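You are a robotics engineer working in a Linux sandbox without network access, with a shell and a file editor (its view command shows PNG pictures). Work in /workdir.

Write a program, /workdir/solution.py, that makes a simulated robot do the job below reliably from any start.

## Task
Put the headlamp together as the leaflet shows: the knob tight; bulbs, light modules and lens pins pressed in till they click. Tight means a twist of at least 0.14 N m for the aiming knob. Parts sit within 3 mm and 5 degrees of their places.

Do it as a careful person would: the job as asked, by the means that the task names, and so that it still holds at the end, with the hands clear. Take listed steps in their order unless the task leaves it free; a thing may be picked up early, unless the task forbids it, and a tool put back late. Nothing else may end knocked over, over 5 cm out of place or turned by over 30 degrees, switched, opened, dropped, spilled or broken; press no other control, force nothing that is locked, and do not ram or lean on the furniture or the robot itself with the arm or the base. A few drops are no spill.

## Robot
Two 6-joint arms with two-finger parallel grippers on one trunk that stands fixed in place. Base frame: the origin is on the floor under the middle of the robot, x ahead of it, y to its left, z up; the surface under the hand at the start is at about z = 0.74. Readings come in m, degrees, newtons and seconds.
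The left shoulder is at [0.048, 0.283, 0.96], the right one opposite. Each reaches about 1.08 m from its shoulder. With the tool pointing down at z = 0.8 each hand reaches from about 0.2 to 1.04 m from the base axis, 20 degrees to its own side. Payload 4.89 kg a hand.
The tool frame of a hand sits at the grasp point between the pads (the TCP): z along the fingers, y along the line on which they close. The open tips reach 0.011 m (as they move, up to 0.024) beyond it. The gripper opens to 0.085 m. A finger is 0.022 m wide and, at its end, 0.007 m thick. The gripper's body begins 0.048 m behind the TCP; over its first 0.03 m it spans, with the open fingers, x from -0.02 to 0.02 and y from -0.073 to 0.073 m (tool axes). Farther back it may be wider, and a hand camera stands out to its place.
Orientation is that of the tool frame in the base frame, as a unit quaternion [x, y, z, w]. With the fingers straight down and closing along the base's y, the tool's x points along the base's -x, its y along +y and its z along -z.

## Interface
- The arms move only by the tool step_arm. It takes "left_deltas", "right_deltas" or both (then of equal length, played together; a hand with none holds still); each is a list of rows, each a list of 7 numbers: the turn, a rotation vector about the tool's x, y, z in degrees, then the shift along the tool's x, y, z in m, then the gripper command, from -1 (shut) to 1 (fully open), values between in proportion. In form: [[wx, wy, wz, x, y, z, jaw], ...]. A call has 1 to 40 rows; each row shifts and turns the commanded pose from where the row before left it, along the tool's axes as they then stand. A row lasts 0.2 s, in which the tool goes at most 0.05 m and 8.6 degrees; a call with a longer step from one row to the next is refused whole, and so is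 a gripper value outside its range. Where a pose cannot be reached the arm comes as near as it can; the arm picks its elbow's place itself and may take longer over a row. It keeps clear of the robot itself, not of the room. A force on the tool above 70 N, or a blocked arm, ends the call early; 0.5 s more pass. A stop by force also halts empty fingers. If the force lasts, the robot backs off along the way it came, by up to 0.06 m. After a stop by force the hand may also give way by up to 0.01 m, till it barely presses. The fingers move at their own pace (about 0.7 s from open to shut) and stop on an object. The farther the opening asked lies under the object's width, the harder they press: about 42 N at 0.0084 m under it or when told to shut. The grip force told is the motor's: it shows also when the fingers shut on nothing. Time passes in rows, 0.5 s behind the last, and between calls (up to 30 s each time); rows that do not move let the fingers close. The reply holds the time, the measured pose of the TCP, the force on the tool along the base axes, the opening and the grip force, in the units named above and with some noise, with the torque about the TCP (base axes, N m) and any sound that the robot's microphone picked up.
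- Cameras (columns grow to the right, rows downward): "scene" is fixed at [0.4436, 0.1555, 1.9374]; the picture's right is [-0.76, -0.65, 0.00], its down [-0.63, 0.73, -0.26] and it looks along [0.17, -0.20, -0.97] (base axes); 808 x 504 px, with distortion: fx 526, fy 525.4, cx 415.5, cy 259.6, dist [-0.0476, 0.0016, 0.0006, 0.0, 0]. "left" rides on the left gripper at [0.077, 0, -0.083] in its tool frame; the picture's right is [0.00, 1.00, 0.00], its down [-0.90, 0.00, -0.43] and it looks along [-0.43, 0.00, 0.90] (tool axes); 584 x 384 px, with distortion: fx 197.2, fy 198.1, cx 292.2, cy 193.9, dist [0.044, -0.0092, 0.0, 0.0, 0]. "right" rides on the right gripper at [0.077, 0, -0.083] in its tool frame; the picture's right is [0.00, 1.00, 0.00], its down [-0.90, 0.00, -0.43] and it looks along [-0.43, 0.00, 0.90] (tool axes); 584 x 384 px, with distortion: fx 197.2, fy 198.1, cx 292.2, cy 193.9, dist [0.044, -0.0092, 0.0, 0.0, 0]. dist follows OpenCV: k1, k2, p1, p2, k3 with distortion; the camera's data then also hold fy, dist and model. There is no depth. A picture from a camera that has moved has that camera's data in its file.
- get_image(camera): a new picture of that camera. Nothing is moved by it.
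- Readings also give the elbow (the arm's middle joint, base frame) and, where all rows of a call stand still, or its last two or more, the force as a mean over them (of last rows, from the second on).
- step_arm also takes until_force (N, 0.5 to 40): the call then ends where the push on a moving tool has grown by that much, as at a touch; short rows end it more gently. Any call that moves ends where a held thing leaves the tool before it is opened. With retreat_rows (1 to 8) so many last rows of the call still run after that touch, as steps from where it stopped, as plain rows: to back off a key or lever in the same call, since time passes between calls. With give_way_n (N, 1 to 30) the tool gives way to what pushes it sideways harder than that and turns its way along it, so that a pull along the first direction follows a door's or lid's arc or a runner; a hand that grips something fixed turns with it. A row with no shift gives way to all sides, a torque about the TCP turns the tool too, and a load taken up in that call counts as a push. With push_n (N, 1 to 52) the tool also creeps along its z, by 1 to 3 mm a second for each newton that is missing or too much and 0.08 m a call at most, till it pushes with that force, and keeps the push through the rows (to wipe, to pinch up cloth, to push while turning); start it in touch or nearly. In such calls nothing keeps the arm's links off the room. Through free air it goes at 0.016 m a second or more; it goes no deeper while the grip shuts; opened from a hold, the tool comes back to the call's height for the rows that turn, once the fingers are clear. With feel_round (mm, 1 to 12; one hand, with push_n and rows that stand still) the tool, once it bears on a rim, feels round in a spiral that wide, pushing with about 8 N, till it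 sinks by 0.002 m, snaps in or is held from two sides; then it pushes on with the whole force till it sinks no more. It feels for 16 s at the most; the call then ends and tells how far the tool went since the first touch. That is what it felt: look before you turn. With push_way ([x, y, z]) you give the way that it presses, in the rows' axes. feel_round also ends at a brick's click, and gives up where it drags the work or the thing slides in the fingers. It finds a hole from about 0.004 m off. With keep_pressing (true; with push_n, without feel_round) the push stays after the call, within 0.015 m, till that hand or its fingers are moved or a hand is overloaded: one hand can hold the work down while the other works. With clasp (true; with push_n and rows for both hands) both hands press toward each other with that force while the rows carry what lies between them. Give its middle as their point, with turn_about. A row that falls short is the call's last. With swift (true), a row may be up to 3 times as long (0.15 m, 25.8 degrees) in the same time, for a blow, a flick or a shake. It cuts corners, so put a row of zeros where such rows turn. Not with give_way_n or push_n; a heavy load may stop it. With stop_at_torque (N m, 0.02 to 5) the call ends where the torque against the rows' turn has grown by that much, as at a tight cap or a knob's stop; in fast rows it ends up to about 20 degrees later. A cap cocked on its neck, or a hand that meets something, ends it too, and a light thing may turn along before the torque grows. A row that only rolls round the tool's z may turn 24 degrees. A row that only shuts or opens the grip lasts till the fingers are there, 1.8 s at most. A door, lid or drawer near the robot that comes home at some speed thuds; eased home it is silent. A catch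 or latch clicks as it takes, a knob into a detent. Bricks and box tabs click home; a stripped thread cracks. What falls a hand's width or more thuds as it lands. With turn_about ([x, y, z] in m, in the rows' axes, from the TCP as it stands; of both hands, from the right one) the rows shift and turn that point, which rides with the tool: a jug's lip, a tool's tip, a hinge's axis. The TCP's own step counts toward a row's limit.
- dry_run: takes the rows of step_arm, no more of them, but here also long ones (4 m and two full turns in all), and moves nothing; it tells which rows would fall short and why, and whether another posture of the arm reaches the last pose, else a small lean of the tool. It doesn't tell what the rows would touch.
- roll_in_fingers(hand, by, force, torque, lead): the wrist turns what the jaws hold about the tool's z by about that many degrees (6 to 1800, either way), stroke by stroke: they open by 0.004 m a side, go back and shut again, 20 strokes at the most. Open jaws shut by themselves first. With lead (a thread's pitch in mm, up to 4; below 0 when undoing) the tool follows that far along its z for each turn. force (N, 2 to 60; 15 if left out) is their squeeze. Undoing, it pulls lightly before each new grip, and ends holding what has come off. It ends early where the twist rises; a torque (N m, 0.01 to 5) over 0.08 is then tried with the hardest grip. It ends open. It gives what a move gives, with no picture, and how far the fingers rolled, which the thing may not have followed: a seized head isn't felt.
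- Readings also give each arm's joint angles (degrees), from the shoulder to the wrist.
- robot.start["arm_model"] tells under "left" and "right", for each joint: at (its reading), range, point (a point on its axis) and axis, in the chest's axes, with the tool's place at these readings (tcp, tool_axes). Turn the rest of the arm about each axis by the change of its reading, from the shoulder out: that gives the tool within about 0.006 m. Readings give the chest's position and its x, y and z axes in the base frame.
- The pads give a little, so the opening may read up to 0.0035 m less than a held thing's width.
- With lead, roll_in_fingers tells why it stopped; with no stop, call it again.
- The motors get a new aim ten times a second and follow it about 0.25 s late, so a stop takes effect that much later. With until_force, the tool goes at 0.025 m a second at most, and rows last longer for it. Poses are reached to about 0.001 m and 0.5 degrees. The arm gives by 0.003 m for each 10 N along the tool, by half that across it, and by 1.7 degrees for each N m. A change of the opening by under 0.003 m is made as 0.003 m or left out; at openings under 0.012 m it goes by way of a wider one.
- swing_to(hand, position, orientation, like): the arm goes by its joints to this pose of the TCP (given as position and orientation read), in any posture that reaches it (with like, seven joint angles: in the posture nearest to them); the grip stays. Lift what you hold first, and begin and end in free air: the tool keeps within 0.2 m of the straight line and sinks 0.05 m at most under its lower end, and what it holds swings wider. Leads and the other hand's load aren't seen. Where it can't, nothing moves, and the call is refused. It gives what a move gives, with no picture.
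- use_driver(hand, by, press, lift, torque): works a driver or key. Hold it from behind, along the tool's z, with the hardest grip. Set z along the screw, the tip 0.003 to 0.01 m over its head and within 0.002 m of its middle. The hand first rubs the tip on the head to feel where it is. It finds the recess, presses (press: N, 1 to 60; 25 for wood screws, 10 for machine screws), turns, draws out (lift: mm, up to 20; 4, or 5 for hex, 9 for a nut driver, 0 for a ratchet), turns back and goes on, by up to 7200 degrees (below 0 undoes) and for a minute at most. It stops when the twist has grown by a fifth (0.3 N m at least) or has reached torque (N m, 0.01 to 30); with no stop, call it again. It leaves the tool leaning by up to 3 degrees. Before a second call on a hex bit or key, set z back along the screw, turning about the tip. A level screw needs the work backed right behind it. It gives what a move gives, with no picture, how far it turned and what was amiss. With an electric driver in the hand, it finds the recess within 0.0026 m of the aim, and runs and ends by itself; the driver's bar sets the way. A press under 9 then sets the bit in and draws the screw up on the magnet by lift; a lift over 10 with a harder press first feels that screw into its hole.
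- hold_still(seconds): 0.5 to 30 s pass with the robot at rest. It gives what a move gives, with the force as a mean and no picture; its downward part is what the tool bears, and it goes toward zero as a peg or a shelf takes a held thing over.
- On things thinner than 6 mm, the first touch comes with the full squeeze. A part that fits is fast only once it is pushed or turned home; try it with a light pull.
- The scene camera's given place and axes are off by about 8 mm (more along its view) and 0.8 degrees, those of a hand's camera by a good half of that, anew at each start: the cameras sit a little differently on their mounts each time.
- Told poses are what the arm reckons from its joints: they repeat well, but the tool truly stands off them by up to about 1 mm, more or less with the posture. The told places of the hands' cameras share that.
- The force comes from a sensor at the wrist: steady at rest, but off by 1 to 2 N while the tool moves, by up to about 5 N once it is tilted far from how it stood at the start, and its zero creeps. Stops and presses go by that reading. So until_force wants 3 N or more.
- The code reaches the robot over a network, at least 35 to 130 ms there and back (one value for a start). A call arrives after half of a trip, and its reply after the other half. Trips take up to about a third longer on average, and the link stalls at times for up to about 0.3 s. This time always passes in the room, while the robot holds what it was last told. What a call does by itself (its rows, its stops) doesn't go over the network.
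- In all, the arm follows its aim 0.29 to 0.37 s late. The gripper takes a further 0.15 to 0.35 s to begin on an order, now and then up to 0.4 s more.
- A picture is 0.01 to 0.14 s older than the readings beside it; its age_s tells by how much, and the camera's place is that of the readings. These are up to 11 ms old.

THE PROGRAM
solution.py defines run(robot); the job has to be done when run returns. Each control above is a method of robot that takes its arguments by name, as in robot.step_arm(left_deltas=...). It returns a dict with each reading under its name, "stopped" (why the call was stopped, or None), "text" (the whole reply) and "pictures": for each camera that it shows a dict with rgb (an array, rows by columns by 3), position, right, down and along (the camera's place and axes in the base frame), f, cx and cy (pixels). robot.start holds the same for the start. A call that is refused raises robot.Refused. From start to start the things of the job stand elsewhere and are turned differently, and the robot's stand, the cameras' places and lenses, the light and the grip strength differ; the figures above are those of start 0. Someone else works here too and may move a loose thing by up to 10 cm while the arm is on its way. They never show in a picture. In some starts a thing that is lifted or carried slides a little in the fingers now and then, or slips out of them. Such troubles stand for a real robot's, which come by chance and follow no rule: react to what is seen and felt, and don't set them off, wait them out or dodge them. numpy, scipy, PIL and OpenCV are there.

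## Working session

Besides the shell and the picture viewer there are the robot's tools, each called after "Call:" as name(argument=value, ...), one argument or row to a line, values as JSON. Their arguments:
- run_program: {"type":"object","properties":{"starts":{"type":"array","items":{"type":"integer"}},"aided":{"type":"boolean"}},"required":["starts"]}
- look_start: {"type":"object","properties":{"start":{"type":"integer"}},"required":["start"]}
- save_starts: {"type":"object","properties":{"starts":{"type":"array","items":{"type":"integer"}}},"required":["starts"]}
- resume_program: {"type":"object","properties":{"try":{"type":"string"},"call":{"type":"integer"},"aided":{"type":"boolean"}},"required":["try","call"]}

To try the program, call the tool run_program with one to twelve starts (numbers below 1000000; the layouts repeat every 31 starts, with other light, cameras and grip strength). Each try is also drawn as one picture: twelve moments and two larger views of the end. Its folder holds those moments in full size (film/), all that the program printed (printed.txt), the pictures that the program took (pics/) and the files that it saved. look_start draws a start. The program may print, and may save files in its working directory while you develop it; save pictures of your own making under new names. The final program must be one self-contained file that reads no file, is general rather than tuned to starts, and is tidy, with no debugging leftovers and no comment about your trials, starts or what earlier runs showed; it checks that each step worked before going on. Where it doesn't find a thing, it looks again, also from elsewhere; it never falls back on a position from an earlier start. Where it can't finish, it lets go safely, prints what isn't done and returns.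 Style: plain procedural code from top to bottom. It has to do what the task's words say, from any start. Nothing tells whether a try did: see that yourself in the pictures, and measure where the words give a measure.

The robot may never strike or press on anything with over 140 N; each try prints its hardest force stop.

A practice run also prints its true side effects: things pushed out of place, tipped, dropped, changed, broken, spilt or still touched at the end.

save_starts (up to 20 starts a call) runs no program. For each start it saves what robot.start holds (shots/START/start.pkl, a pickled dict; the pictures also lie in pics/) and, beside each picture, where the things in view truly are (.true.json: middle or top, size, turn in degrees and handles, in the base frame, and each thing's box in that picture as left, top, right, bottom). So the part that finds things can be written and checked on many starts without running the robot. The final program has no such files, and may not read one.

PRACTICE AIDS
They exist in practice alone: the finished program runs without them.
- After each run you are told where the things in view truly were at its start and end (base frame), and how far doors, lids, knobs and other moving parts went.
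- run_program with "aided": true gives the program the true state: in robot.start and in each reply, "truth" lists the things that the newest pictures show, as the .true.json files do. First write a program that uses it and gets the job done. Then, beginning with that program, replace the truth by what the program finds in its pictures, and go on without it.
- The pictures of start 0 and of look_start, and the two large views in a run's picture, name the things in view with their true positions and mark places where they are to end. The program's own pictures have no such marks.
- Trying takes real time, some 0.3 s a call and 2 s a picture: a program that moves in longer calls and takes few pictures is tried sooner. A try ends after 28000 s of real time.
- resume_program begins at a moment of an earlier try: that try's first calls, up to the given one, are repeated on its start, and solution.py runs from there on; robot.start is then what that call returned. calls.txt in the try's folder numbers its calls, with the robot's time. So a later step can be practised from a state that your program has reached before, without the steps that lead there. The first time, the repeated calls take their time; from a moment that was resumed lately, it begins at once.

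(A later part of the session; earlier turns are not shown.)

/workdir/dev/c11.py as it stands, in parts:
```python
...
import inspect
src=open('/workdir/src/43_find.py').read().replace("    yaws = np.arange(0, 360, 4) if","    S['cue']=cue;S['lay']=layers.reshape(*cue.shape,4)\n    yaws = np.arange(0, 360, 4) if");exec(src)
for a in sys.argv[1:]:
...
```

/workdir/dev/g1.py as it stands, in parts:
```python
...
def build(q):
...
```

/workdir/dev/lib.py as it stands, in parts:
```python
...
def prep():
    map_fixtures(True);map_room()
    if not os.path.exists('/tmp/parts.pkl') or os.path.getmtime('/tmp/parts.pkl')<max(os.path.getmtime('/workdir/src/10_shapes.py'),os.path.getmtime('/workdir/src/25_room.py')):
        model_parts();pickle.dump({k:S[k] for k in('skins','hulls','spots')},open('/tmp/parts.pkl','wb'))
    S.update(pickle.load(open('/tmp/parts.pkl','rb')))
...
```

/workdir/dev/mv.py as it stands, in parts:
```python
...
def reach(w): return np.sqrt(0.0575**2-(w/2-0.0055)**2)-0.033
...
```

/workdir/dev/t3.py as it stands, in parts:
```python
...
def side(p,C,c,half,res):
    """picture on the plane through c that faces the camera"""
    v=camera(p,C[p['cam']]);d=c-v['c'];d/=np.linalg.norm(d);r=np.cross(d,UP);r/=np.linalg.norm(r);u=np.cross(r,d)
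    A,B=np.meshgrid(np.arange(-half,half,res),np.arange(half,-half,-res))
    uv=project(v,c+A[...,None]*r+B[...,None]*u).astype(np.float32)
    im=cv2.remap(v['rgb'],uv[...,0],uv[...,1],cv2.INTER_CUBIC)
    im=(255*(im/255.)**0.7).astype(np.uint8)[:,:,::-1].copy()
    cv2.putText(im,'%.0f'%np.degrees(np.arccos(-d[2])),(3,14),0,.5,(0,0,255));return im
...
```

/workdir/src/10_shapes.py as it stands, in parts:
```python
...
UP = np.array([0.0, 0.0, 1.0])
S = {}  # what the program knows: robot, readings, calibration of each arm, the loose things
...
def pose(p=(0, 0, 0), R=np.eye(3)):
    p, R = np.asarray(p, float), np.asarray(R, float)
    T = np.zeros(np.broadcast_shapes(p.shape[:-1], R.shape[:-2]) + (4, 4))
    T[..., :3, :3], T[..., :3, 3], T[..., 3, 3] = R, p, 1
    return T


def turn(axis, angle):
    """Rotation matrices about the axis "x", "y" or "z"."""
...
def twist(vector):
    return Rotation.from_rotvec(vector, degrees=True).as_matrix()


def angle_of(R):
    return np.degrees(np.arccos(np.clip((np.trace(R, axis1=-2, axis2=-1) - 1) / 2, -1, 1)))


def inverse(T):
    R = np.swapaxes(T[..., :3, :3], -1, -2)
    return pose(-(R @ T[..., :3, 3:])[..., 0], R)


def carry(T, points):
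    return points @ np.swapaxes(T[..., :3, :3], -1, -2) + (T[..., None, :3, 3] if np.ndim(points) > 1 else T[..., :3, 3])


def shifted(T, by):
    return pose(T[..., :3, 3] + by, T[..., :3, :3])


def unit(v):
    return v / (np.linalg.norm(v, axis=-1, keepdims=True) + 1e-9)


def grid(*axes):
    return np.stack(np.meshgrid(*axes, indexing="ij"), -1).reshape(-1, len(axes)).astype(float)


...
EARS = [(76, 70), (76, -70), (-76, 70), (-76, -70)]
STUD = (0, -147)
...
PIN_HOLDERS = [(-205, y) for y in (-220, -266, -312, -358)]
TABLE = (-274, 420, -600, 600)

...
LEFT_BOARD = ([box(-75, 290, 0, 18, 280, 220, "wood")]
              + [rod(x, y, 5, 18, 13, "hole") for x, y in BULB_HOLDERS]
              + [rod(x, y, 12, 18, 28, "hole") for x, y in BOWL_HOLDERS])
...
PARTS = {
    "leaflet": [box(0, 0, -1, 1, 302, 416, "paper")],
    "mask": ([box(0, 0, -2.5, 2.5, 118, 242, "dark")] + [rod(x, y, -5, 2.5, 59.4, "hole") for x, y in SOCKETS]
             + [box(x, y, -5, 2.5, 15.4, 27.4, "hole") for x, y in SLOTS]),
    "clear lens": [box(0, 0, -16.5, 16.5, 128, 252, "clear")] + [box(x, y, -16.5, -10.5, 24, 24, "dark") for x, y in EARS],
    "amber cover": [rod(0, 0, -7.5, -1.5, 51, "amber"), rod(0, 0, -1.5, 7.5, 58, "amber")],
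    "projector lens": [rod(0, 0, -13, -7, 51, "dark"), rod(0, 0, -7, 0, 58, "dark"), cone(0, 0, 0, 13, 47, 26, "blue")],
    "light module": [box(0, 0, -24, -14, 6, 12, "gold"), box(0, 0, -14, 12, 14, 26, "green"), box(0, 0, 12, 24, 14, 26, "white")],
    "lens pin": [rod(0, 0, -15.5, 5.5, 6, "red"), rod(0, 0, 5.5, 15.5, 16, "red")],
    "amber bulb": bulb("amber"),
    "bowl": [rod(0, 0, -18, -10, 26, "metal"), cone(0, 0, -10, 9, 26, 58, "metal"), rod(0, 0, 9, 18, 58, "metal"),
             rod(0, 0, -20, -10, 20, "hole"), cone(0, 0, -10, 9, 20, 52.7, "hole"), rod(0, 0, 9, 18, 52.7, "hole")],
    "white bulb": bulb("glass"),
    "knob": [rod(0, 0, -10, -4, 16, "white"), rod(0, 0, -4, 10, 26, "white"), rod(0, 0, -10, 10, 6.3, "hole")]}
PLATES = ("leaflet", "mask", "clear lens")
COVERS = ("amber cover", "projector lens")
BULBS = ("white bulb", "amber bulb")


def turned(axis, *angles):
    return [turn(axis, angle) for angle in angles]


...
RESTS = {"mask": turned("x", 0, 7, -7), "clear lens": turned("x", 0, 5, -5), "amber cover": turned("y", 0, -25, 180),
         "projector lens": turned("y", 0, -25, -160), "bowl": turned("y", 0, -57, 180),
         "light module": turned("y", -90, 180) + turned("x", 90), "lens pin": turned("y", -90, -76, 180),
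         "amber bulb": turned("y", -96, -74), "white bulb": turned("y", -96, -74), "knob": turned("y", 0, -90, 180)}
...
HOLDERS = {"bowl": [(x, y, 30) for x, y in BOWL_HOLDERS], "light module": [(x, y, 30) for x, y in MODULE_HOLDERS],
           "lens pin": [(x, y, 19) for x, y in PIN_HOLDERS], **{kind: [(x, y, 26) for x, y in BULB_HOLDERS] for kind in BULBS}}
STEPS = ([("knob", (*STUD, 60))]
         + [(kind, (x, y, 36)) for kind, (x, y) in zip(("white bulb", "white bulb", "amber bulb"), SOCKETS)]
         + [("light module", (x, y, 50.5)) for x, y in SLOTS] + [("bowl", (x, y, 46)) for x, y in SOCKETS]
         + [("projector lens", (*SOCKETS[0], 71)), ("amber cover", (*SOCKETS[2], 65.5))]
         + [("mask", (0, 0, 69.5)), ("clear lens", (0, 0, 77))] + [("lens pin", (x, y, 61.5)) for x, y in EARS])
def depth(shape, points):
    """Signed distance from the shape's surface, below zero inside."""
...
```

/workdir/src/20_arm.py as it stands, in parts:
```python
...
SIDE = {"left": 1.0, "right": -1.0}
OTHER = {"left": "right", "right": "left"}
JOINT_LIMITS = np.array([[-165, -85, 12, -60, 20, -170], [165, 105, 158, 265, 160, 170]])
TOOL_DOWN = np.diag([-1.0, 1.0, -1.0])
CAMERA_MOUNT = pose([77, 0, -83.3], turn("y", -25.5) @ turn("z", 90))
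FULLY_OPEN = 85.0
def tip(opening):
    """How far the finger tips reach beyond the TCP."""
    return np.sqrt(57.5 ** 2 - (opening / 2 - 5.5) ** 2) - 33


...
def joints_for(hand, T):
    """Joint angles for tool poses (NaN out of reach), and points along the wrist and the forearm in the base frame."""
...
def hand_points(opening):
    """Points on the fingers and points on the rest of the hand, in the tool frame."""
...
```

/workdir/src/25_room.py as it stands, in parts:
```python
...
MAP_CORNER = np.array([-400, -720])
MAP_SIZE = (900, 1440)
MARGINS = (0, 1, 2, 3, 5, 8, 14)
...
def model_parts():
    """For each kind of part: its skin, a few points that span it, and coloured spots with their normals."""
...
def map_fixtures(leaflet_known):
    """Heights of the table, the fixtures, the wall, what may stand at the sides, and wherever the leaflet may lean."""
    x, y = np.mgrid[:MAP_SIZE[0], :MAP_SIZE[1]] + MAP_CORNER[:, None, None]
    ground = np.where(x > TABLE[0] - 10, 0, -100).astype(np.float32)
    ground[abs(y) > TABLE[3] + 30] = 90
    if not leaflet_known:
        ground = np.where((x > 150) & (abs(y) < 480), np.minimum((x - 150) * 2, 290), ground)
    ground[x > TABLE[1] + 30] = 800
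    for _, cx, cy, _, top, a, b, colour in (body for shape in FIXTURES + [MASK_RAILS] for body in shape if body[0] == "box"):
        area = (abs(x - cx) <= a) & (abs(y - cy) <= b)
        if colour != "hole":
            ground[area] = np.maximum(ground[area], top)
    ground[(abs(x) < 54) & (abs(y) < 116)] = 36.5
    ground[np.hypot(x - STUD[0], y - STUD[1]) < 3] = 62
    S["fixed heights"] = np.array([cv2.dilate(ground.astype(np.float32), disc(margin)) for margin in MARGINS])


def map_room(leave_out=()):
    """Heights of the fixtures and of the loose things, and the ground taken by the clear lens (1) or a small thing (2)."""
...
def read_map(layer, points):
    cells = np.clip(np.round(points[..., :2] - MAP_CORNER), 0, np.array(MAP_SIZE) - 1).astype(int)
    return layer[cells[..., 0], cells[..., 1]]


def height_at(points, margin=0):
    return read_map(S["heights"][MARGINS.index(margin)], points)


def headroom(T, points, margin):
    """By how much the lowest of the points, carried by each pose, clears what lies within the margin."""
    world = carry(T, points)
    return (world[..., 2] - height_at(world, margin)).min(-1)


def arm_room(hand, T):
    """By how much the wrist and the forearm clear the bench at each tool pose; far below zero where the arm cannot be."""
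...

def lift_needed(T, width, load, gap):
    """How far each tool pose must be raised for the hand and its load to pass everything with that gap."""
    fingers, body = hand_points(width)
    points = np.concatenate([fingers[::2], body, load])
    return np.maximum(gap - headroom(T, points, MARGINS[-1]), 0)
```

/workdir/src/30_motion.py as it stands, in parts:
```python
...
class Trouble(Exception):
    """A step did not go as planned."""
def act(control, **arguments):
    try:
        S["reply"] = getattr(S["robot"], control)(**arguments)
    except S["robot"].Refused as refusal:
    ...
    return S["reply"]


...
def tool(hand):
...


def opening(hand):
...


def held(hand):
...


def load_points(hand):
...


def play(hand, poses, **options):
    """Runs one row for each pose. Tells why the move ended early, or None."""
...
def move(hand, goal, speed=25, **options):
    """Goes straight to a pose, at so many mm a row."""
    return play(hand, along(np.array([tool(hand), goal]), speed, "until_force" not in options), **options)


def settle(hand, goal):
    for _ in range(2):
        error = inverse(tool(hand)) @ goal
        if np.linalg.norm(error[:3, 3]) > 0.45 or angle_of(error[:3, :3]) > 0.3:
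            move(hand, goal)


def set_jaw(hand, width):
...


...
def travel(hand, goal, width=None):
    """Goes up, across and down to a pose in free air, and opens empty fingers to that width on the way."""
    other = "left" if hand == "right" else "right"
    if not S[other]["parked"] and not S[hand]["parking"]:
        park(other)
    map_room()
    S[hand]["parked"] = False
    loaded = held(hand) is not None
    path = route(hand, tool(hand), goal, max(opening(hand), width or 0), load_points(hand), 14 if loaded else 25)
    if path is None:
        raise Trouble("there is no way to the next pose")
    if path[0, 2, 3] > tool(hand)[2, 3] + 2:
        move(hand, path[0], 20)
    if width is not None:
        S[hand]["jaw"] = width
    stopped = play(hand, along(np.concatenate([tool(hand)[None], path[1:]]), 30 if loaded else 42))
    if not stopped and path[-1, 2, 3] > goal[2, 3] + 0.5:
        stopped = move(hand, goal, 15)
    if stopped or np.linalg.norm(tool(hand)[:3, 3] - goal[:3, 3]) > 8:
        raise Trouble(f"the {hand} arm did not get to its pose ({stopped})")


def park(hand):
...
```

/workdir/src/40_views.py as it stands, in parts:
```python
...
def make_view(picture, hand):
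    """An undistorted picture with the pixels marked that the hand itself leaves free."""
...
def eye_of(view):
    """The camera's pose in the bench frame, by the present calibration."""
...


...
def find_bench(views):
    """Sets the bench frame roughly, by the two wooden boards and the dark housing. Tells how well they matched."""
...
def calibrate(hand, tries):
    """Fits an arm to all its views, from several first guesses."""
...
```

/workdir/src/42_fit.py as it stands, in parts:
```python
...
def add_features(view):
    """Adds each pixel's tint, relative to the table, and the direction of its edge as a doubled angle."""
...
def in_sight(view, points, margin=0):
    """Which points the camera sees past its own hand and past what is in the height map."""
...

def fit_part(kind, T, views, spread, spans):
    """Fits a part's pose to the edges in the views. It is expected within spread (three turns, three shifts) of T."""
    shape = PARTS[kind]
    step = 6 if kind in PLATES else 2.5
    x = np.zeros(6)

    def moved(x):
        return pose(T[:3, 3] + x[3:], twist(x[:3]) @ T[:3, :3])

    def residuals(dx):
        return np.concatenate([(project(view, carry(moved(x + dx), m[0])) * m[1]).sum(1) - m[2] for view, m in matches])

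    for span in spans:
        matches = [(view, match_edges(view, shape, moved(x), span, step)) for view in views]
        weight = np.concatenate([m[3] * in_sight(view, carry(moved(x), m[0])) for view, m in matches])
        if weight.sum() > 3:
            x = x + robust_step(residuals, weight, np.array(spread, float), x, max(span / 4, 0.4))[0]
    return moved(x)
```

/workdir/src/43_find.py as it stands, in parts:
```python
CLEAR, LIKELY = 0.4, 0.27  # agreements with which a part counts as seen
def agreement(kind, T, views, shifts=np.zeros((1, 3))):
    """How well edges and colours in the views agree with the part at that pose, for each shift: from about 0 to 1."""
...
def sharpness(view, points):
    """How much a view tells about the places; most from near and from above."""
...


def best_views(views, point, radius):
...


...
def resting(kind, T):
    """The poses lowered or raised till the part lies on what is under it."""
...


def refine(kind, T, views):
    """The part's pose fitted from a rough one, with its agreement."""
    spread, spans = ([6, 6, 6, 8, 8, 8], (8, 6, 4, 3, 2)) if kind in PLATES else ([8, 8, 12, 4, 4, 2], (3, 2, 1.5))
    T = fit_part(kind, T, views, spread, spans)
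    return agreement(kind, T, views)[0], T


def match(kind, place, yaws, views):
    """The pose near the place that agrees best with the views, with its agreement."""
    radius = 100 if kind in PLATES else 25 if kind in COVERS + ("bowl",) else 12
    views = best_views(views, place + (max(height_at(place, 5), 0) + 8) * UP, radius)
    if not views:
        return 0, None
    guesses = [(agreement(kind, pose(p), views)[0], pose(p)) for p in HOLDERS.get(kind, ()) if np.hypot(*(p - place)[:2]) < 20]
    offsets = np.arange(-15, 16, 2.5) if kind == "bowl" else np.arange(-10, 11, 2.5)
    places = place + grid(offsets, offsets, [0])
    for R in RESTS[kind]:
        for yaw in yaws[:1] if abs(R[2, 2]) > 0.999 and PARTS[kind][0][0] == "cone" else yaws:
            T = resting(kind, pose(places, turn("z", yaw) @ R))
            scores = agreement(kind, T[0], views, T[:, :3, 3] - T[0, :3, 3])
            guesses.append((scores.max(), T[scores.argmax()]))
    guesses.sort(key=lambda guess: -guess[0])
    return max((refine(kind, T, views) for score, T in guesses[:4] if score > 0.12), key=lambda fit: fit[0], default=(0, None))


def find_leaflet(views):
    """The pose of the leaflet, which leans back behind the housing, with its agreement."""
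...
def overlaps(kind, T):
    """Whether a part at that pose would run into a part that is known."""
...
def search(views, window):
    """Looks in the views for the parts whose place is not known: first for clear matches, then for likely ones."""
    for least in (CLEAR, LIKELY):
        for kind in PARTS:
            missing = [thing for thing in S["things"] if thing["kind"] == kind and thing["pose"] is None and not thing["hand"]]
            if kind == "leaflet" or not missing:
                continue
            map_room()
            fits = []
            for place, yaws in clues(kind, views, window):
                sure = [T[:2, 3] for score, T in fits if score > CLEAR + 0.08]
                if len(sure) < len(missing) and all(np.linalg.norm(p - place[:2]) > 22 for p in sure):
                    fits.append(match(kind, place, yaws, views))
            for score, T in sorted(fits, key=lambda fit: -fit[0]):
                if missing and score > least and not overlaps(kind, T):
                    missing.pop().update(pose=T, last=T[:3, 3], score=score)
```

```bash
cd /workdir && python3 - <<'P'
s=open('src/42_fit.py').read()
a=s.index('def fit_part(');b=s.index('    def residuals(dx):')
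s=s[:a]+'''def fit_part(kind, T, views, spread, spans, frame=None):
    """Fits a part's pose to the edges in the views. It is expected within spread (turns and shifts in the frame) of T."""
    shape, step = PARTS[kind], 6 if kind in PLATES else 2.5
    frame = pose(T[:3, 3]) if frame is None else frame
    x, in_frame = np.zeros(6), inverse(frame) @ T

    def moved(x):
        return frame @ pose(x[3:], twist(x[:3])) @ in_frame

'''+s[b:]
open('src/42_fit.py','w').write(s)

s=open('src/43_find.py').read()
a=s.index('def refine(');b=s.index('def match(')
s=s[:a]+'''def refine(kind, T, views):
    """The part's pose fitted from a rough one, lying flat where that agrees about as well; with its agreement."""
    spread, spans = ([6, 6, 6, 8, 8, 8], (8, 6, 4, 3, 2)) if kind in PLATES else ([8, 8, 12, 4, 4, 3], (3, 2, 1.5))
    T = fit_part(kind, T, views, spread, spans)
    score = agreement(kind, T, views)[0]
    ups = [R[2] for R in RESTS[kind][:1 if kind in PLATES else None]]
    if kind in ROUND:
        ups = [np.r_[unit(T[2, :2]) * np.hypot(*up[:2]), up[2]] for up in ups]
    lean = min((np.cross(T[:3, :3] @ up * side, UP) for up in ups for side in (1, -1) if T[2, :3] @ up * side > 0.98
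                and (side > 0 or kind == "light module")), key=np.linalg.norm, default=None)
    if lean is not None:
        flat = resting(kind, pose(T[:3, 3], twist(np.degrees(lean)) @ T[:3, :3]))
        if abs(flat[2, 3] - T[2, 3]) < 3.5:
            flat = fit_part(kind, flat, views, [0.2, 0.2, 5, 2, 2, 0.1], (2, 1.5))
            flat_score = agreement(kind, flat, views)[0]
            if flat_score > score - 0.035:
                return flat_score, flat
    return score, T


'''+s[b:]
s=s.replace('''abs(R[2, 2]) > 0.999 and PARTS[kind][0][0] == "cone"''','''abs(R[2, 2]) > 0.999 and kind in ROUND''')
s=s.replace('''                if missing and score > least and not overlaps(kind, T):
                    missing.pop().update(pose=T, last=T[:3, 3], score=score)''','''                doubted = score > least and any(k == kind and np.linalg.norm(p - T[:3, 3]) < 12 for k, p in S["mistakes"])
                if missing and score > least + 0.25 * doubted and not overlaps(kind, T):
                    nearest = min(range(len(missing)), key=lambda i: np.linalg.norm(missing[i]["last"] - T[:3, 3]))
                    missing.pop(nearest).update(pose=T, last=T[:3, 3], score=score, views=[])''')
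open('src/43_find.py','w').write(s)

s=open('src/10_shapes.py').read()
s=s.replace('''BULBS = ("white bulb", "amber bulb")
''','''BULBS = ("white bulb", "amber bulb")
CLICKING = BULBS + ("light module", "lens pin")
ROUND = COVERS + BULBS + ("bowl", "lens pin", "knob")
''')
open('src/10_shapes.py','w').write(s)

s=open('src/25_room.py').read()
a=s.index('def lift_needed(')
s=s[:a]+'''def lift_needed(T, width, load, gap):
    """How far each tool pose must be raised for the hand and its load to pass everything, even a stray bowl, with that gap."""
    fingers, body = hand_points(width)
    world = carry(T, np.concatenate([fingers[::2], body, load]))
    return np.maximum(gap + np.maximum(height_at(world, MARGINS[-1]), 36) - world[..., 2], 0).max(-1)


'''
open('src/25_room.py','w').write(s)
s=open('src/30_motion.py').read()
s=s.replace('''    other = "left" if hand == "right" else "right"
    if not S[other]["parked"] and not S[hand]["parking"]:
        park(other)''','''    if not S[OTHER[hand]]["parked"] and not S[hand]["parking"]:
        park(OTHER[hand])''')
s=s.replace("14 if loaded else 25)","14 if loaded else 20)")
s=s.replace('''def settle(hand, goal):''','''def descend(hand, goal, beyond):
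    """Feels its way straight down to a pose and that much beyond. Tells whether it touched, and how far above the pose."""
    high = tool(hand)[2, 3] - goal[2, 3]
    slow = min(high, 14)
    levels = np.r_[np.linspace(high, slow, int((high - slow) / 5) + 2)[1:], np.linspace(slow, -beyond, int((slow + beyond) / 1.6) + 2)[1:]]
    touched = play(hand, shifted(goal, levels[:, None] * UP), until_force=4.5)
    return bool(touched), tool(hand)[2, 3] - goal[2, 3]


def rise(hand, by):
    move(hand, shifted(tool(hand), by * UP), 12)


def push_down(hand, force, rows, **options):
    return play(hand, np.array([tool(hand)] * rows), push_n=force, push_way=(-tool(hand)[2, :3]).tolist(), **options)


def settle(hand, goal):''')
open('src/30_motion.py','w').write(s)
P
cat > src/45_look.py <<'P'
# ---------------------------------------------------------------- looking

def take_view(hand):
    view = make_view(S["robot"].get_image(camera=hand)["pictures"][hand], hand)
    add_features(view)
    return view


def viewpoint(hand, target, distance, yaws, earlier):
    """The tool pose from which to see the target: near one of the yaws, unhidden, and away from the earlier views."""
    options = grid(np.arange(-180, 180, 15), (0, -20, 20, -35), (0, -25, 25), (0, 40, 90))
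    R = turn("z", options[:, 0]) @ TOOL_DOWN @ turn("y", options[:, 1]) @ turn("x", options[:, 2])
    aim = carry(CAMERA_MOUNT, unit(np.array([0, -0.33, 1])) * (distance + options[:, 3:]))
    T = pose(target - (R @ aim[..., None])[..., 0], R)
    sight = unit((T @ CAMERA_MOUNT)[:, :3, 3] - target)
    cost = abs((options[:, :1] - yaws + 180) % 360 - 180).min(1) / 70 + abs(options[:, 1:]) @ [1 / 25, 1 / 15, 1 / 40]
    for view in earlier:
        apart = np.degrees(np.arccos(np.clip(sight @ unit(eye_of(view)[:3, 3] - target), -1, 1)))
        cost += 6 * np.clip(1 - apart / 40, 0, 1)
    rays = (target + grid([-10, 10], [-10, 10], [0]))[:, None] + sight[:, None, None] * np.arange(10, 90, 8)[:, None]
    cost += 8 * (rays[..., 2] < read_map(S["fixed heights"][0], rays)).any(2).mean(1)
    cost += SIDE[hand] * -carry(S["bench"], target)[1] / 300 + 0.7 * S[hand]["parked"]
    cost[(arm_room(hand, T) < 10) | (lift_needed(T, FULLY_OPEN, np.zeros((0, 3)), 16) > 0)] = np.inf
    return cost.min(), hand, T[cost.argmin()]


def look(hands, target, distance, yaws=None, earlier=()):
    """Takes a view of the target with the handier of the hands. Gives a list of that view, empty where none can be had."""
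    map_room()
    options = []
    for hand in hands:
        x = tool(hand)[:3, 0]
        options.append(viewpoint(hand, np.array(target, float), distance, yaws or [np.degrees(np.arctan2(-x[1], -x[0]))], earlier))
    cost, hand, T = min(options, key=lambda option: option[0])
    if cost == np.inf:
        return []
    travel(hand, T, FULLY_OPEN)
    return [take_view(hand)]


def survey(shift, distance):
    """Views of the whole table, taken from right to left."""
    targets = ([((-170, y + shift, 0), [0]) for y in range(-400, 401, 200)]
               + [((70, y + shift, 0), [90, -90]) for y in range(-425, 426, 170)])
    return [view for target, yaws in sorted(targets, key=lambda t: t[0][1]) for view in look(SIDE, target, distance, yaws)]


def in_view(thing, views):
    """The share of the thing's upper side that the best of the views should show."""
    points = carry(thing["pose"], S["hulls"][thing["kind"]])
    points = points[points[:, 2] >= np.median(points[:, 2]) - 0.5]
    return max((in_sight(view, points).mean() for view in views if sharpness(view, thing["last"]) > 0.4), default=0)


def review(views, wanted):
    """Brings what is known of the loose things around the wanted one up to date."""
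    centre = wanted["last"]
    for thing in S["things"]:
        if thing["pose"] is None or thing["done"] or thing["hand"] or np.linalg.norm(thing["last"] - centre) > 210:
            continue
        kind, T = thing["kind"], thing["pose"]
        map_room([thing])
        if thing is wanted:
            yaws = np.degrees(np.arctan2(T[1, 0], T[0, 0])) + (np.array([0, 180]) if kind in PLATES else np.arange(0, 360, 20))
            score, fitted = max(refine(kind, T, views), match(kind, centre * [1, 1, 0], yaws, views), key=lambda fit: fit[0])
            if score > LIKELY:
                thing.update(pose=fitted, last=fitted[:3, 3], score=score, views=views)
            else:
                thing["pose"] = None
                S["mistakes"].append((kind, centre))
        elif in_view(thing, views) > 0.7 and refine(kind, T, best_views(views, thing["last"], 12) or views)[0] < 0.15:
            thing["pose"] = None
    if any(thing["pose"] is None and np.linalg.norm(thing["last"] - centre) < 210 for thing in S["things"] if not thing["hand"]):
        search(views, (max(centre[0] - 170, -290), centre[0] + 170, centre[1] - 170, centre[1] + 170))


def look_closely(thing):
    """Looks at the thing, or at where it was, from two sides."""
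    distance = 230 if thing["kind"] in PLATES or thing["pose"] is None else 165
    target = thing["last"] if thing["pose"] is not None else thing["last"] * [1, 1, 0] + (max(height_at(thing["last"]), 0) + 10) * UP
    views = look(SIDE, target, distance)
    views += look([view["hand"] for view in views] or SIDE, target, distance, earlier=views)
    review(views, thing)


def find(kind):
    """A loose part of this kind, freshly seen. Where none is known it looks where one was last, then all over the table."""
    parts = [thing for thing in S["things"] if thing["kind"] == kind and not thing["done"]]
    rounds = [(0, 250), (70, 200), (-70, 220)]
    looked = []
    for _ in range(12):
        known = [thing for thing in parts if thing["pose"] is not None]
        lost = [thing for thing in parts if abs(thing["last"]).max() < 700 and not any(thing is other for other in looked)]
        if known:
            thing = min(known, key=lambda t: (t["failures"], not t["views"], t["pose"][2, 2] < 0.9, -t["score"]))
            if not thing["views"] or not thing["fresh"]:
                look_closely(thing)
            if thing["pose"] is not None and thing["views"]:
                return thing
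        elif lost:
            looked.append(lost[0])
            look_closely(lost[0])
        elif rounds:
            search(survey(*rounds.pop(0)), WHOLE_TABLE)
    raise Trouble(f"no {kind} is to be found")


def get_to_know_bench():
    """Finds the bench, calibrates both hand cameras on it, and finds the leaflet and the parts."""
    first = [make_view(picture, name if name in SIDE else None) for name, picture in S["robot"].start["pictures"].items()]
    find_bench(first)
    map_fixtures(leaflet_known=False)
    views = survey(0, 250)
    if find_bench(views) < 0.25:
        raise Trouble("the housing and the boards are not to be found")
    for hand in SIDE if S["left"]["parked"] is False else list(SIDE)[::-1]:
        for yaw in (90, -90):
            views += look([hand], (0, 0, 40), 170, [yaw])
    S["views"] = first + views
    misfit = {hand: calibrate(hand, tries) for hand, tries in (("right", 8), ("left", 8), ("right", 2))}
    S["bench"] = S["bench"] @ pose()
    map_fixtures(leaflet_known=True)
    map_room()
    for view in views:
        add_features(view)
    score, T = find_leaflet(views)
    if score > 0.15:
        S["things"].append(new_thing("leaflet") | {"pose": T, "done": True})
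    else:
        map_fixtures(leaflet_known=False)
    search(views, WHOLE_TABLE)
    return misfit


P
sed -i 's/^TABLE = (-274, 420, -600, 600)/TABLE = (-274, 420, -600, 600)\nWHOLE_TABLE = (-290, 300, -600, 600)/' src/10_shapes.py
cat > src/50_plan.py <<'P'
# ---------------------------------------------------------------- planning

REGRASP = 2.5  # what putting a part down and taking it again costs, beside the costs of tight or awkward poses


def grasp_family(kind, width, centre, spin):
    """Grasps across a part at that height on its axis: from all sides in one plane, at many depths and offsets."""
    lean, offset, deep = grid(np.arange(-165, 181, 15), np.arange(-10, 11, 2.5), (1, 2.5, 4, 5.5, 7, 9, 12)).T
    R = turn("z", spin) @ turn("y", lean) @ TOOL_DOWN
    G = pose(centre * UP - (R @ np.c_[offset, 0 * offset, tip(width) - deep][..., None])[..., 0], R)
    points = S["skins"][kind][::3]
    across = abs(points @ turn("z", spin)[:, 1]) - width / 2
    points, across = points[across > -0.5][:1500], across[across > -0.5][:1500]
    x, _, z = np.moveaxis(carry(inverse(G), points), -1, 0)
    inset = np.minimum(11 - abs(x), tip(width) - z)
    wider = across > 0.5
    touching = ~wider & (abs(points[:, 2] - centre) < 14)
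    hold = np.clip(inset[:, touching] / 4, 0, 1).mean(1) * (inset[:, wider] < -0.7).all(1)
    keep = hold > 0.13 * hold.max()
    straight = (lean == 0) & ((offset == 0) | (kind != "knob"))
    cost = 4 * (1 - np.sqrt(hold / hold.max())) + (offset / 10) ** 2 * 0.3
    return {"width": width, "poses": G[keep], "cost": cost[keep], "lean": lean[keep], "straight": straight[keep]}


def plate_family(kind, width, places, spins):
    """Grasps from above with the finger tips about level with the plate's underside."""
    rows = [(x, y, spin, below) for x, y in places for spin in spins for below in (-0.8, 0.8, 2.5)]
    x, y, spin, below = np.array(rows).T
    G = pose(np.c_[x, y, PARTS[kind][0][3] - below + tip(width)], turn("z", spin) @ TOOL_DOWN)
    return {"width": width, "poses": G, "cost": 0.3 * (2.5 - below) + abs(y) / 60 * (kind == "mask"), "lean": 0 * x, "straight": x == x}


def model_grasps():
    across = {"knob": [(26, 3, 0)], "white bulb": [(13.4, 8, 0)], "amber bulb": [(13.4, 8, 0)], "lens pin": [(16, 10.5, 0)],
              "light module": [(26, 14, 0), (14, 14, 90)], "bowl": [(58, 13.5, 0)], "amber cover": [(58, 3, 0)],
              "projector lens": [(58, -3.5, 0)]}
    S["grasps"] = {kind: [grasp_family(kind, *row) for row in rows] for kind, rows in across.items()}
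    S["grasps"]["mask"] = [plate_family("mask", 46.5, [(-35.5, 0)], (90, -90))]
    S["grasps"]["clear lens"] = [plate_family("clear lens", 24, [(x * 80 / 76, y) for x, y in EARS], (0, 180))]


def look_alikes(kind, T):
    """The poses in which the part fills the same room."""
    if kind in ROUND:
        return T @ pose(R=turn("z", np.degrees(np.arctan2(T[2, 1], T[2, 0] + 1e-6)) + np.arange(0, 360, 10)))
    return T @ pose(R=turn("z", [0] if kind == "mask" else [0, 180]))


def pose_costs(hand, T, width):
    """How tight or awkward it is to have the hand at each pose and to work the fingers there; infinite where it cannot be."""
    cost = np.full(len(T), np.inf)
    i = np.flatnonzero((T[:, 2, 2] < -0.42) & (abs(T[:, 2, 1]) < 0.36))
    (shut, _), (wide, body) = hand_points(width), hand_points(width + 7)
    i = i[headroom(T[i], shut[np.isclose(shut[:, 2], tip(width))], 0) > 0.6]
    i = i[(arm_room(hand, T[i]) > 0) & (arm_room(hand, shifted(T[i], 70 * UP)) > 0)]
    i = i[headroom(T[i], body, 5) > 3]
    joints = joints_for(hand, T[i])[0]
    strain = np.clip(1 - np.minimum(joints - JOINT_LIMITS[0], JOINT_LIMITS[1] - joints) / 20, 0, 1).sum(1)
    crossing = np.maximum(-SIDE[hand] * (S["bench"] @ T[i])[:, 1, 3], 0) / 500
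    base = strain + crossing + (1 + T[i, 2, 2]) + 5 * T[i, 2, 1] ** 2
    for margin, price in zip(MARGINS, (5, 2, 0.9, 0.4, 0.1, 0)):
        gap = headroom(T[i], wide, margin)
        i, base, gap = i[gap > 0.9], base[gap > 0.9], gap[gap > 0.9]
        cost[i] = np.minimum(cost[i], base + price + 0.6 * np.clip(2.2 - gap, 0, None))
    return cost


def holding_costs(hand, kind, T, grasps, width):
    """For each grasp, the least cost of holding the part with it at that pose, and the tool's pose then."""
    tools = look_alikes(kind, T)[:, None] @ grasps
    cost = pose_costs(hand, tools.reshape(-1, 4, 4), width).reshape(tools.shape[:2])
    return cost.min(0), tools[cost.argmin(0), np.arange(len(grasps))]


def best_pick(kind, T, targets, failed=()):
    """The cheapest way to take the part from that pose to one of the targets: cost, hand, tool pose, grasp and width."""
    best = (np.inf, None, None, None, None)
    for hand in SIDE:
        for family in S["grasps"][kind]:
            i = np.flatnonzero(family["straight"] | any(not target["final"] for target in targets))
            cost, tools = holding_costs(hand, kind, T, family["poses"][i], family["width"])
            cost += family["cost"][i] + 0.15 * S[hand]["parked"]
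            for tried in failed:
                cost += 2.5 * (angle_of(tools[:, :3, :3] @ tried[:3, :3].T) < 12)
            lean = family["lean"][i]
            rank = ((lean == lean[:, None]) & (cost < cost[:, None])).sum(1)
            keep = np.isfinite(cost) & ((rank < 10) | (lean == 0))
            i, cost, tools = i[keep], cost[keep], tools[keep]
            for target in targets:
                usable = np.flatnonzero((family["straight"][i] | (not target["final"])) & (cost + target["onward"] < best[0]))
                if len(usable):
                    grasps = family["poses"][i[usable]]
                    total = cost[usable] + holding_costs(hand, kind, target["pose"], grasps, family["width"])[0] + target["onward"]
                    if total.min() < best[0]:
                        best = (total.min(), hand, tools[usable[total.argmin()]], grasps[total.argmin()], family["width"])
    return best


def free_spots(kind, rests, yaws, count):
    """Poses for putting the part down on open, level ground that is in good reach."""
    x, y = np.mgrid[:MAP_SIZE[0]:5, :MAP_SIZE[1]:5] + MAP_CORNER[:, None, None]
    heights = S["heights"][MARGINS.index(3), ::5, ::5]
    board = (heights == LEFT_BOARD[0][4]) & ((x < -75) | (kind in PLATES))
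    table = (heights == 0) & (x > TABLE[0] + 10) & (x < 150) & (abs(y) < TABLE[3] - 10)
    poses = []
    for yaw in yaws if kind in PLATES else [0]:
        size = np.roll((29, 53), yaw % 180 // 90) if kind in PLATES else (19, 19)
        room = np.maximum(*(cv2.erode(ground.astype(np.uint8), np.ones(size, np.uint8)) for ground in (board, table)))
        open_ground = cv2.blur((board | table).astype(np.float32), (37, 37))
        points = np.c_[x[room > 0], y[room > 0], heights[room > 0]].astype(float)
        above = pose(points + 50 * UP, TOOL_DOWN)
        arms = sum((arm_room(hand, above) > 0) & (joints_for(hand, above)[0][:, 2] > 45) for hand in SIDE)
        worth = np.where(arms > 0, 0.4 * arms + 2 * open_ground[room > 0] - np.hypot(*points[:, :2].T) / 600, -np.inf)
        for _ in range(count):
            if len(worth) and worth.max() > -np.inf:
                p = points[worth.argmax()]
                worth[np.linalg.norm(points - p, axis=1) < 130] = -np.inf
                poses += [resting(kind, pose(p, turn("z", a) @ R)) for R in rests for a in ([yaw] if kind in PLATES else yaws)]
    return poses


def target(T, onward, final=False):
    return {"pose": T, "onward": onward, "final": final}


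def upright_poses(kind):
    if kind not in CLICKING:
        return free_spots(kind, RESTS[kind][:1], (0, 90, 180, 270) if kind in PLATES else [0], 2)
    return [pose(p) for p in HOLDERS[kind] if height_at(np.array(p), 14) == read_map(S["fixed heights"][0], np.array(p))]


def lying_poses(kind):
    sides = {"bowl": RESTS["bowl"][1:2], "knob": RESTS["knob"][1:2]}.get(kind, RESTS[kind][:kind in CLICKING])
    return free_spots(kind, sides, range(0, 360, 45), 2)


def plan(thing, goal, leave_out=()):
    """How to take the thing and where it may go next: to its goal, upright to a holder or the table, or on its side.

    Without a goal it is only put out of the way.
    """
    kind, T = thing["kind"], thing["pose"]
    map_room([thing, *leave_out])
    if goal is None:
        targets = [target(P, 0) for P in (lying_poses(kind) if kind in CLICKING else upright_poses(kind))]
        return best_pick(kind, T, targets, thing["failed"]), targets
    targets = [target(shifted(goal, 7 * UP * (kind == "knob")), 0, final=True)]
    best = best_pick(kind, T, targets, thing["failed"])
    for stage, poses in enumerate((upright_poses, lying_poses), 1):
        if best[0] > 1.5 + 3 * stage:
            ahead = [min(targets[stage - 1:], key=lambda t: t["onward"], default=targets[0])]
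            further = [target(P, best_pick(kind, P, ahead)[0] + REGRASP) for P in poses(kind) if np.linalg.norm(P - T) > 15]
            targets += [t for t in further if t["onward"] < np.inf]
            best = best_pick(kind, T, targets, thing["failed"])
    return best, targets


def lying_on(thing):
    """A loose thing that lies over this one, or None."""
    points = carry(thing["pose"], S["hulls"][thing["kind"]] * 0.85)
    for other in S["things"]:
        if other is not thing and other["pose"] is not None and not other["done"] and other["last"][2] > thing["last"][2] + 3:
            above = carry(inverse(other["pose"]), points[:, None] + np.arange(2, 40, 3)[:, None] * UP)
            if (depth(PARTS[other["kind"]], above) < 0).any():
                return other
    return None


def next_move(thing, goal, levels=3):
    """The thing to move next, with its pick and targets: this one, or one that is in its way."""
    blocker = lying_on(thing)
    if blocker is None:
        best, targets = plan(thing, goal)
        if best[0] < 16:
            return thing, best, targets
        others = [other for other in S["things"] if other is not thing and other["pose"] is not None and not other["done"]]
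        for other in sorted(others, key=lambda t: depth(PARTS[t["kind"]], carry(inverse(t["pose"]), thing["last"])))[:4]:
            if plan(thing, goal, [other])[0][0] < min(best[0] - 5, 30):
                blocker = other
                break
        if blocker is None and best[0] < np.inf:
            return thing, best, targets
    if blocker is None or not levels:
        raise Trouble(f"the {thing['kind']} cannot be taken where it lies")
    if not blocker["fresh"]:
        look_closely(blocker)
    if blocker["pose"] is None:
        raise Trouble(f"the {blocker['kind']} is not where it was")
    return next_move(blocker, None, levels - 1)


P
cat > src/60_skills.py <<'P'
# ---------------------------------------------------------------- taking and putting

# How far above its seat a part stands once it has found its hole, before it is pressed or screwed home.
ENTERED = {"white bulb": 4, "amber bulb": 4, "light module": 8, "lens pin": 12, "knob": 1.8}


def new_thing(kind):
    return {"kind": kind, "pose": None, "last": np.full(3, 1e4), "score": 0, "views": [], "fresh": False,
            "hand": None, "done": False, "failures": 0, "failed": []}


def pick(thing, hand, T, grasp, width):
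    kind = thing["kind"]
    map_room([thing])
    spare = max(margin for margin in MARGINS[:6] if margin == 0 or headroom(T, hand_points(width + 7)[0], margin) > 0.5)
    travel(hand, shifted(T, 42 * UP), min(width + 7 + spare, FULLY_OPEN))
    thing["fresh"] = False
    view = take_view(hand)
    map_room([thing])
    if in_view(thing, [view]) > 0.4:
        fitted = fit_part(kind, thing["pose"], [view] + thing["views"], [0.3, 0.3, 3, 2, 2, 0.3], (3, 2, 1.5))
        if agreement(kind, fitted, [view])[0] < 0.17:
            raise Trouble(f"the {kind} is not where it was")
        T = fitted @ inverse(thing["pose"]) @ T
        thing["pose"] = fitted
    settle(hand, shifted(T, 42 * UP))
    thing["failed"].append(T)
    touched, high = descend(hand, T, 0)
    if high > 2.2:
        raise Trouble(f"the fingers met something {high:.0f} mm over the {kind}")
    if touched:
        T = shifted(T, (high + 0.8) * UP)
        grasp = grasp @ inverse(shifted(T, -(high + 0.8) * UP)) @ T
        move(hand, T)
    settle(hand, T)
    set_jaw(hand, max(width - 9, 0))
    if not -3.5 < opening(hand) - width < 2.5:
        missed = opening(hand)
        set_jaw(hand, max(width, missed) + 7)
        raise Trouble(f"the fingers shut to {missed:.0f} mm, not on the {kind}")
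    thing.update(hand=hand, grasp=grasp, width=opening(hand), failed=[], views=[], origin=T @ inverse(grasp))
    rise(hand, 12)


def check_grasp(thing):
    """Looks how the thing sits in the fingers, where it may have slid or turned."""
    hand, kind = thing["hand"], thing["kind"]
    views = [take_view(hand)]
    pads = tool(hand) @ pose((tip(thing["width"]) - 5) * UP)
    expected = tool(hand) @ inverse(thing["grasp"])
    T = fit_part(kind, expected, views, [0.5, 2, 0.5, 0.7, 0.15, 0.5], (2, 1.5), pads)
    shifts = grid(np.arange(-8, 9, 1.0), [0], np.arange(-8, 9, 1.0)) @ pads[:3, :3].T
    guesses = []
    for angle in (0, -4, 4, -8, 8, -14, 14, -21, 21, -30, 30):
        P = pads @ pose(R=turn("y", angle)) @ inverse(pads) @ expected
        scores = agreement(kind, P, views, shifts) - np.linalg.norm(shifts, axis=1) / 200 - abs(angle) / 600
        guesses.append((scores.max(), shifted(P, shifts[scores.argmax()])))
    slid = fit_part(kind, max(guesses, key=lambda guess: guess[0])[1], views, [1, 4, 0.5, 1.5, 0.15, 1], (2, 1.5), pads)
    if agreement(kind, slid, views)[0] > max(agreement(kind, T, views)[0] + 0.06, 0.2):
        T = slid
    thing["grasp"] = inverse(T) @ tool(hand)


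def best_place(thing, targets, near=None):
    """The best of the targets for the grasp as it is, and the tool's pose there; if given, the one nearest to a pose."""
    hand, kind, grasp = thing["hand"], thing["kind"], thing["grasp"]
    map_room()
    options = []
    for aim in targets:
        if not aim["final"] or grasp[2, 2] < -0.95:
            tools = look_alikes(kind, aim["pose"]) @ grasp
            cost = pose_costs(hand, tools, thing["width"]) + aim["onward"]
            if aim["final"]:
                lifted = [pose_costs(hand, shifted(tools, by * UP), thing["width"]) + by for by in (1.2, 2.4)]
                cost = np.minimum(cost, np.minimum(*lifted))
            cost += angle_of(tools[:, :3, :3] @ tool(hand)[:3, :3].T) / 400
            if near is not None:
                cost += 0.8 * (np.linalg.norm(tools - near, axis=(1, 2)) > 10) + angle_of(tools[:, :3, :3] @ near[:3, :3].T) / 100
            options.append((cost.min(), aim, tools[cost.argmin()]))
    cost, aim, T = min(options, key=lambda option: option[0], default=(np.inf, None, None))
    if cost == np.inf:
        raise Trouble(f"the {kind} cannot be put anywhere as it is held")
    return aim, T


def let_go(thing):
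    hand = thing["hand"]
    T = tool(hand) @ inverse(thing["grasp"])
    thing.update(hand=None, pose=T, last=T[:3, 3], fresh=False)
    set_jaw(hand, thing["width"] + 7)


def clicked():
    return any(word in S["reply"]["text"].partition("heard")[2] for word in ("snap", "click"))


def press_home(hand):
    """Presses harder and harder till the part clicks. Tells whether it did."""
    for force in (16, 28, 40, 50):
        push_down(hand, force, 8)
        if clicked():
            return True
    return False


def screw_tight(thing):
    """Turns the knob down its stud, with the opened fingers just over the housing's rim. Tells whether it came tight."""
    hand, turns = thing["hand"], 0
    let_go(thing)
    T = pose([*STUD, 67.3 + tip(38)], turn("z", np.degrees(np.arctan2(-tool(hand)[1, 0], -tool(hand)[0, 0]))) @ TOOL_DOWN)
    for _ in range(10):
        settle(hand, T)
        reply = act("roll_in_fingers", hand=hand, by=360, force=15, torque=0.2, lead=0.3)
        S[hand]["jaw"] = opening(hand)
        turns += reply["fingers rolled"] / 360
        if "torque asked" in (reply["stopped"] or ""):
            return turns > 1
    return False


def put(thing, targets):
    """Puts the held thing at the best of the targets. Tells whether that was its goal."""
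    hand, kind = thing["hand"], thing["kind"]
    aim, T = best_place(thing, targets)
    for _ in range(3):
        travel(hand, shifted(T, max(lift_needed(T, thing["width"], load_points(hand), 0), 20) * UP))
        check_grasp(thing)
        before, (aim, T) = T, best_place(thing, targets, T)
        if np.linalg.norm(T[:3, 3] - before[:3, 3]) < 20 and angle_of(T[:3, :3] @ before[:3, :3].T) < 25:
            break
    above = shifted(T, (tool(hand)[2, 3] - T[2, 3]) * UP)
    move(hand, above)
    settle(hand, above)
    entered = ENTERED.get(kind, 2.6) if aim["final"] else 3
    touched, high = descend(hand, T, 3)
    if entered < high < 24 and (aim["final"] or kind in CLICKING and aim["pose"][2, 2] > 0.99):
        push_down(hand, 6, 2, feel_round=3)
        high = tool(hand)[2, 3] - T[2, 3]
    if high > entered or not touched:
        aim["onward"] += 1.5
        rise(hand, max(25 - high, 5))
        raise Trouble(f"the {kind} stopped {high:.1f} mm over its place")
    if not aim["final"]:
        let_go(thing)
        thing.update(pose=aim["pose"], last=aim["pose"][:3, 3])
        done = False
    elif kind == "knob":
        done = screw_tight(thing)
    else:
        done = kind not in CLICKING or clicked() or press_home(hand)
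        let_go(thing)
    rise(hand, 45)
    return done


def inspect(thing, goal):
    """Looks whether the thing sits at its goal."""
    kind = thing["kind"]
    distance = 230 if kind in PLATES else 165
    views = look(SIDE, goal[:3, 3], distance)
    views += look([view["hand"] for view in views], goal[:3, 3], distance, earlier=views)
    map_room([thing])
    score, T = refine(kind, goal, views)
    off, lean = np.linalg.norm(T[:3, 3] - goal[:3, 3]), np.degrees(np.arccos(min(T[2, 2], 1)))
    thing["done"] = agreement(kind, goal, views)[0] > max(0.15, score - 0.06) or (score > 0.15 and off < 2.5 and lean < 5)
    thing.update(pose=goal if thing["done"] else T, last=T[:3, 3])


def do_step(kind, goal):
    """Brings a part of that kind to its goal, whatever regrasps and second tries that takes. Tells whether it got there."""
    targets = []
    for _ in range(14):
        thing = held("left") or held("right")
        try:
            if thing is None:
                thing, best, targets = next_move(find(kind), goal)
                pick(thing, *best[1:])
                targets.append(target(thing["origin"], 25))
            if put(thing, targets):
                inspect(thing, goal)
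                if thing["done"]:
                    return True
        except Trouble as trouble:
            print(f"{kind}: {trouble}")
            if thing:
                thing["failures"] += 1
    return False


P
cat > src/90_main.py <<'P'
def finish():
    """Sets down whatever is still held and takes both hands away."""
    for hand in SIDE:
        try:
            thing = held(hand)
            if thing:
                map_room()
                spots = lying_poses(thing["kind"]) + upright_poses(thing["kind"]) + [thing["origin"]]
                put(thing, [target(T, 0) for T in spots])
            if not S[hand]["parked"]:
                park(hand)
        except Trouble as trouble:
            print(f"could not clear the {hand} hand: {trouble}")


def run(robot):
    S.update(robot=robot, reply=robot.start, things=[new_thing(kind) for kind, _ in STEPS], mistakes=[])
    for hand in SIDE:
        S[hand] = {"mount": pose(), "zoom": 1, "errors": np.zeros(11), "jaw": FULLY_OPEN, "parked": False, "parking": False}
    model_parts()
    model_grasps()
    steps = list(STEPS)
    try:
        get_to_know_bench()
        while steps and do_step(steps[0][0], pose(steps[0][1])):
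            steps.pop(0)
    except Trouble as trouble:
        print(trouble)
    finish()
    print("not done: " + ", ".join(kind for kind, _ in steps) if steps else "the headlamp is put together")
P
```

```text
(no output)
```

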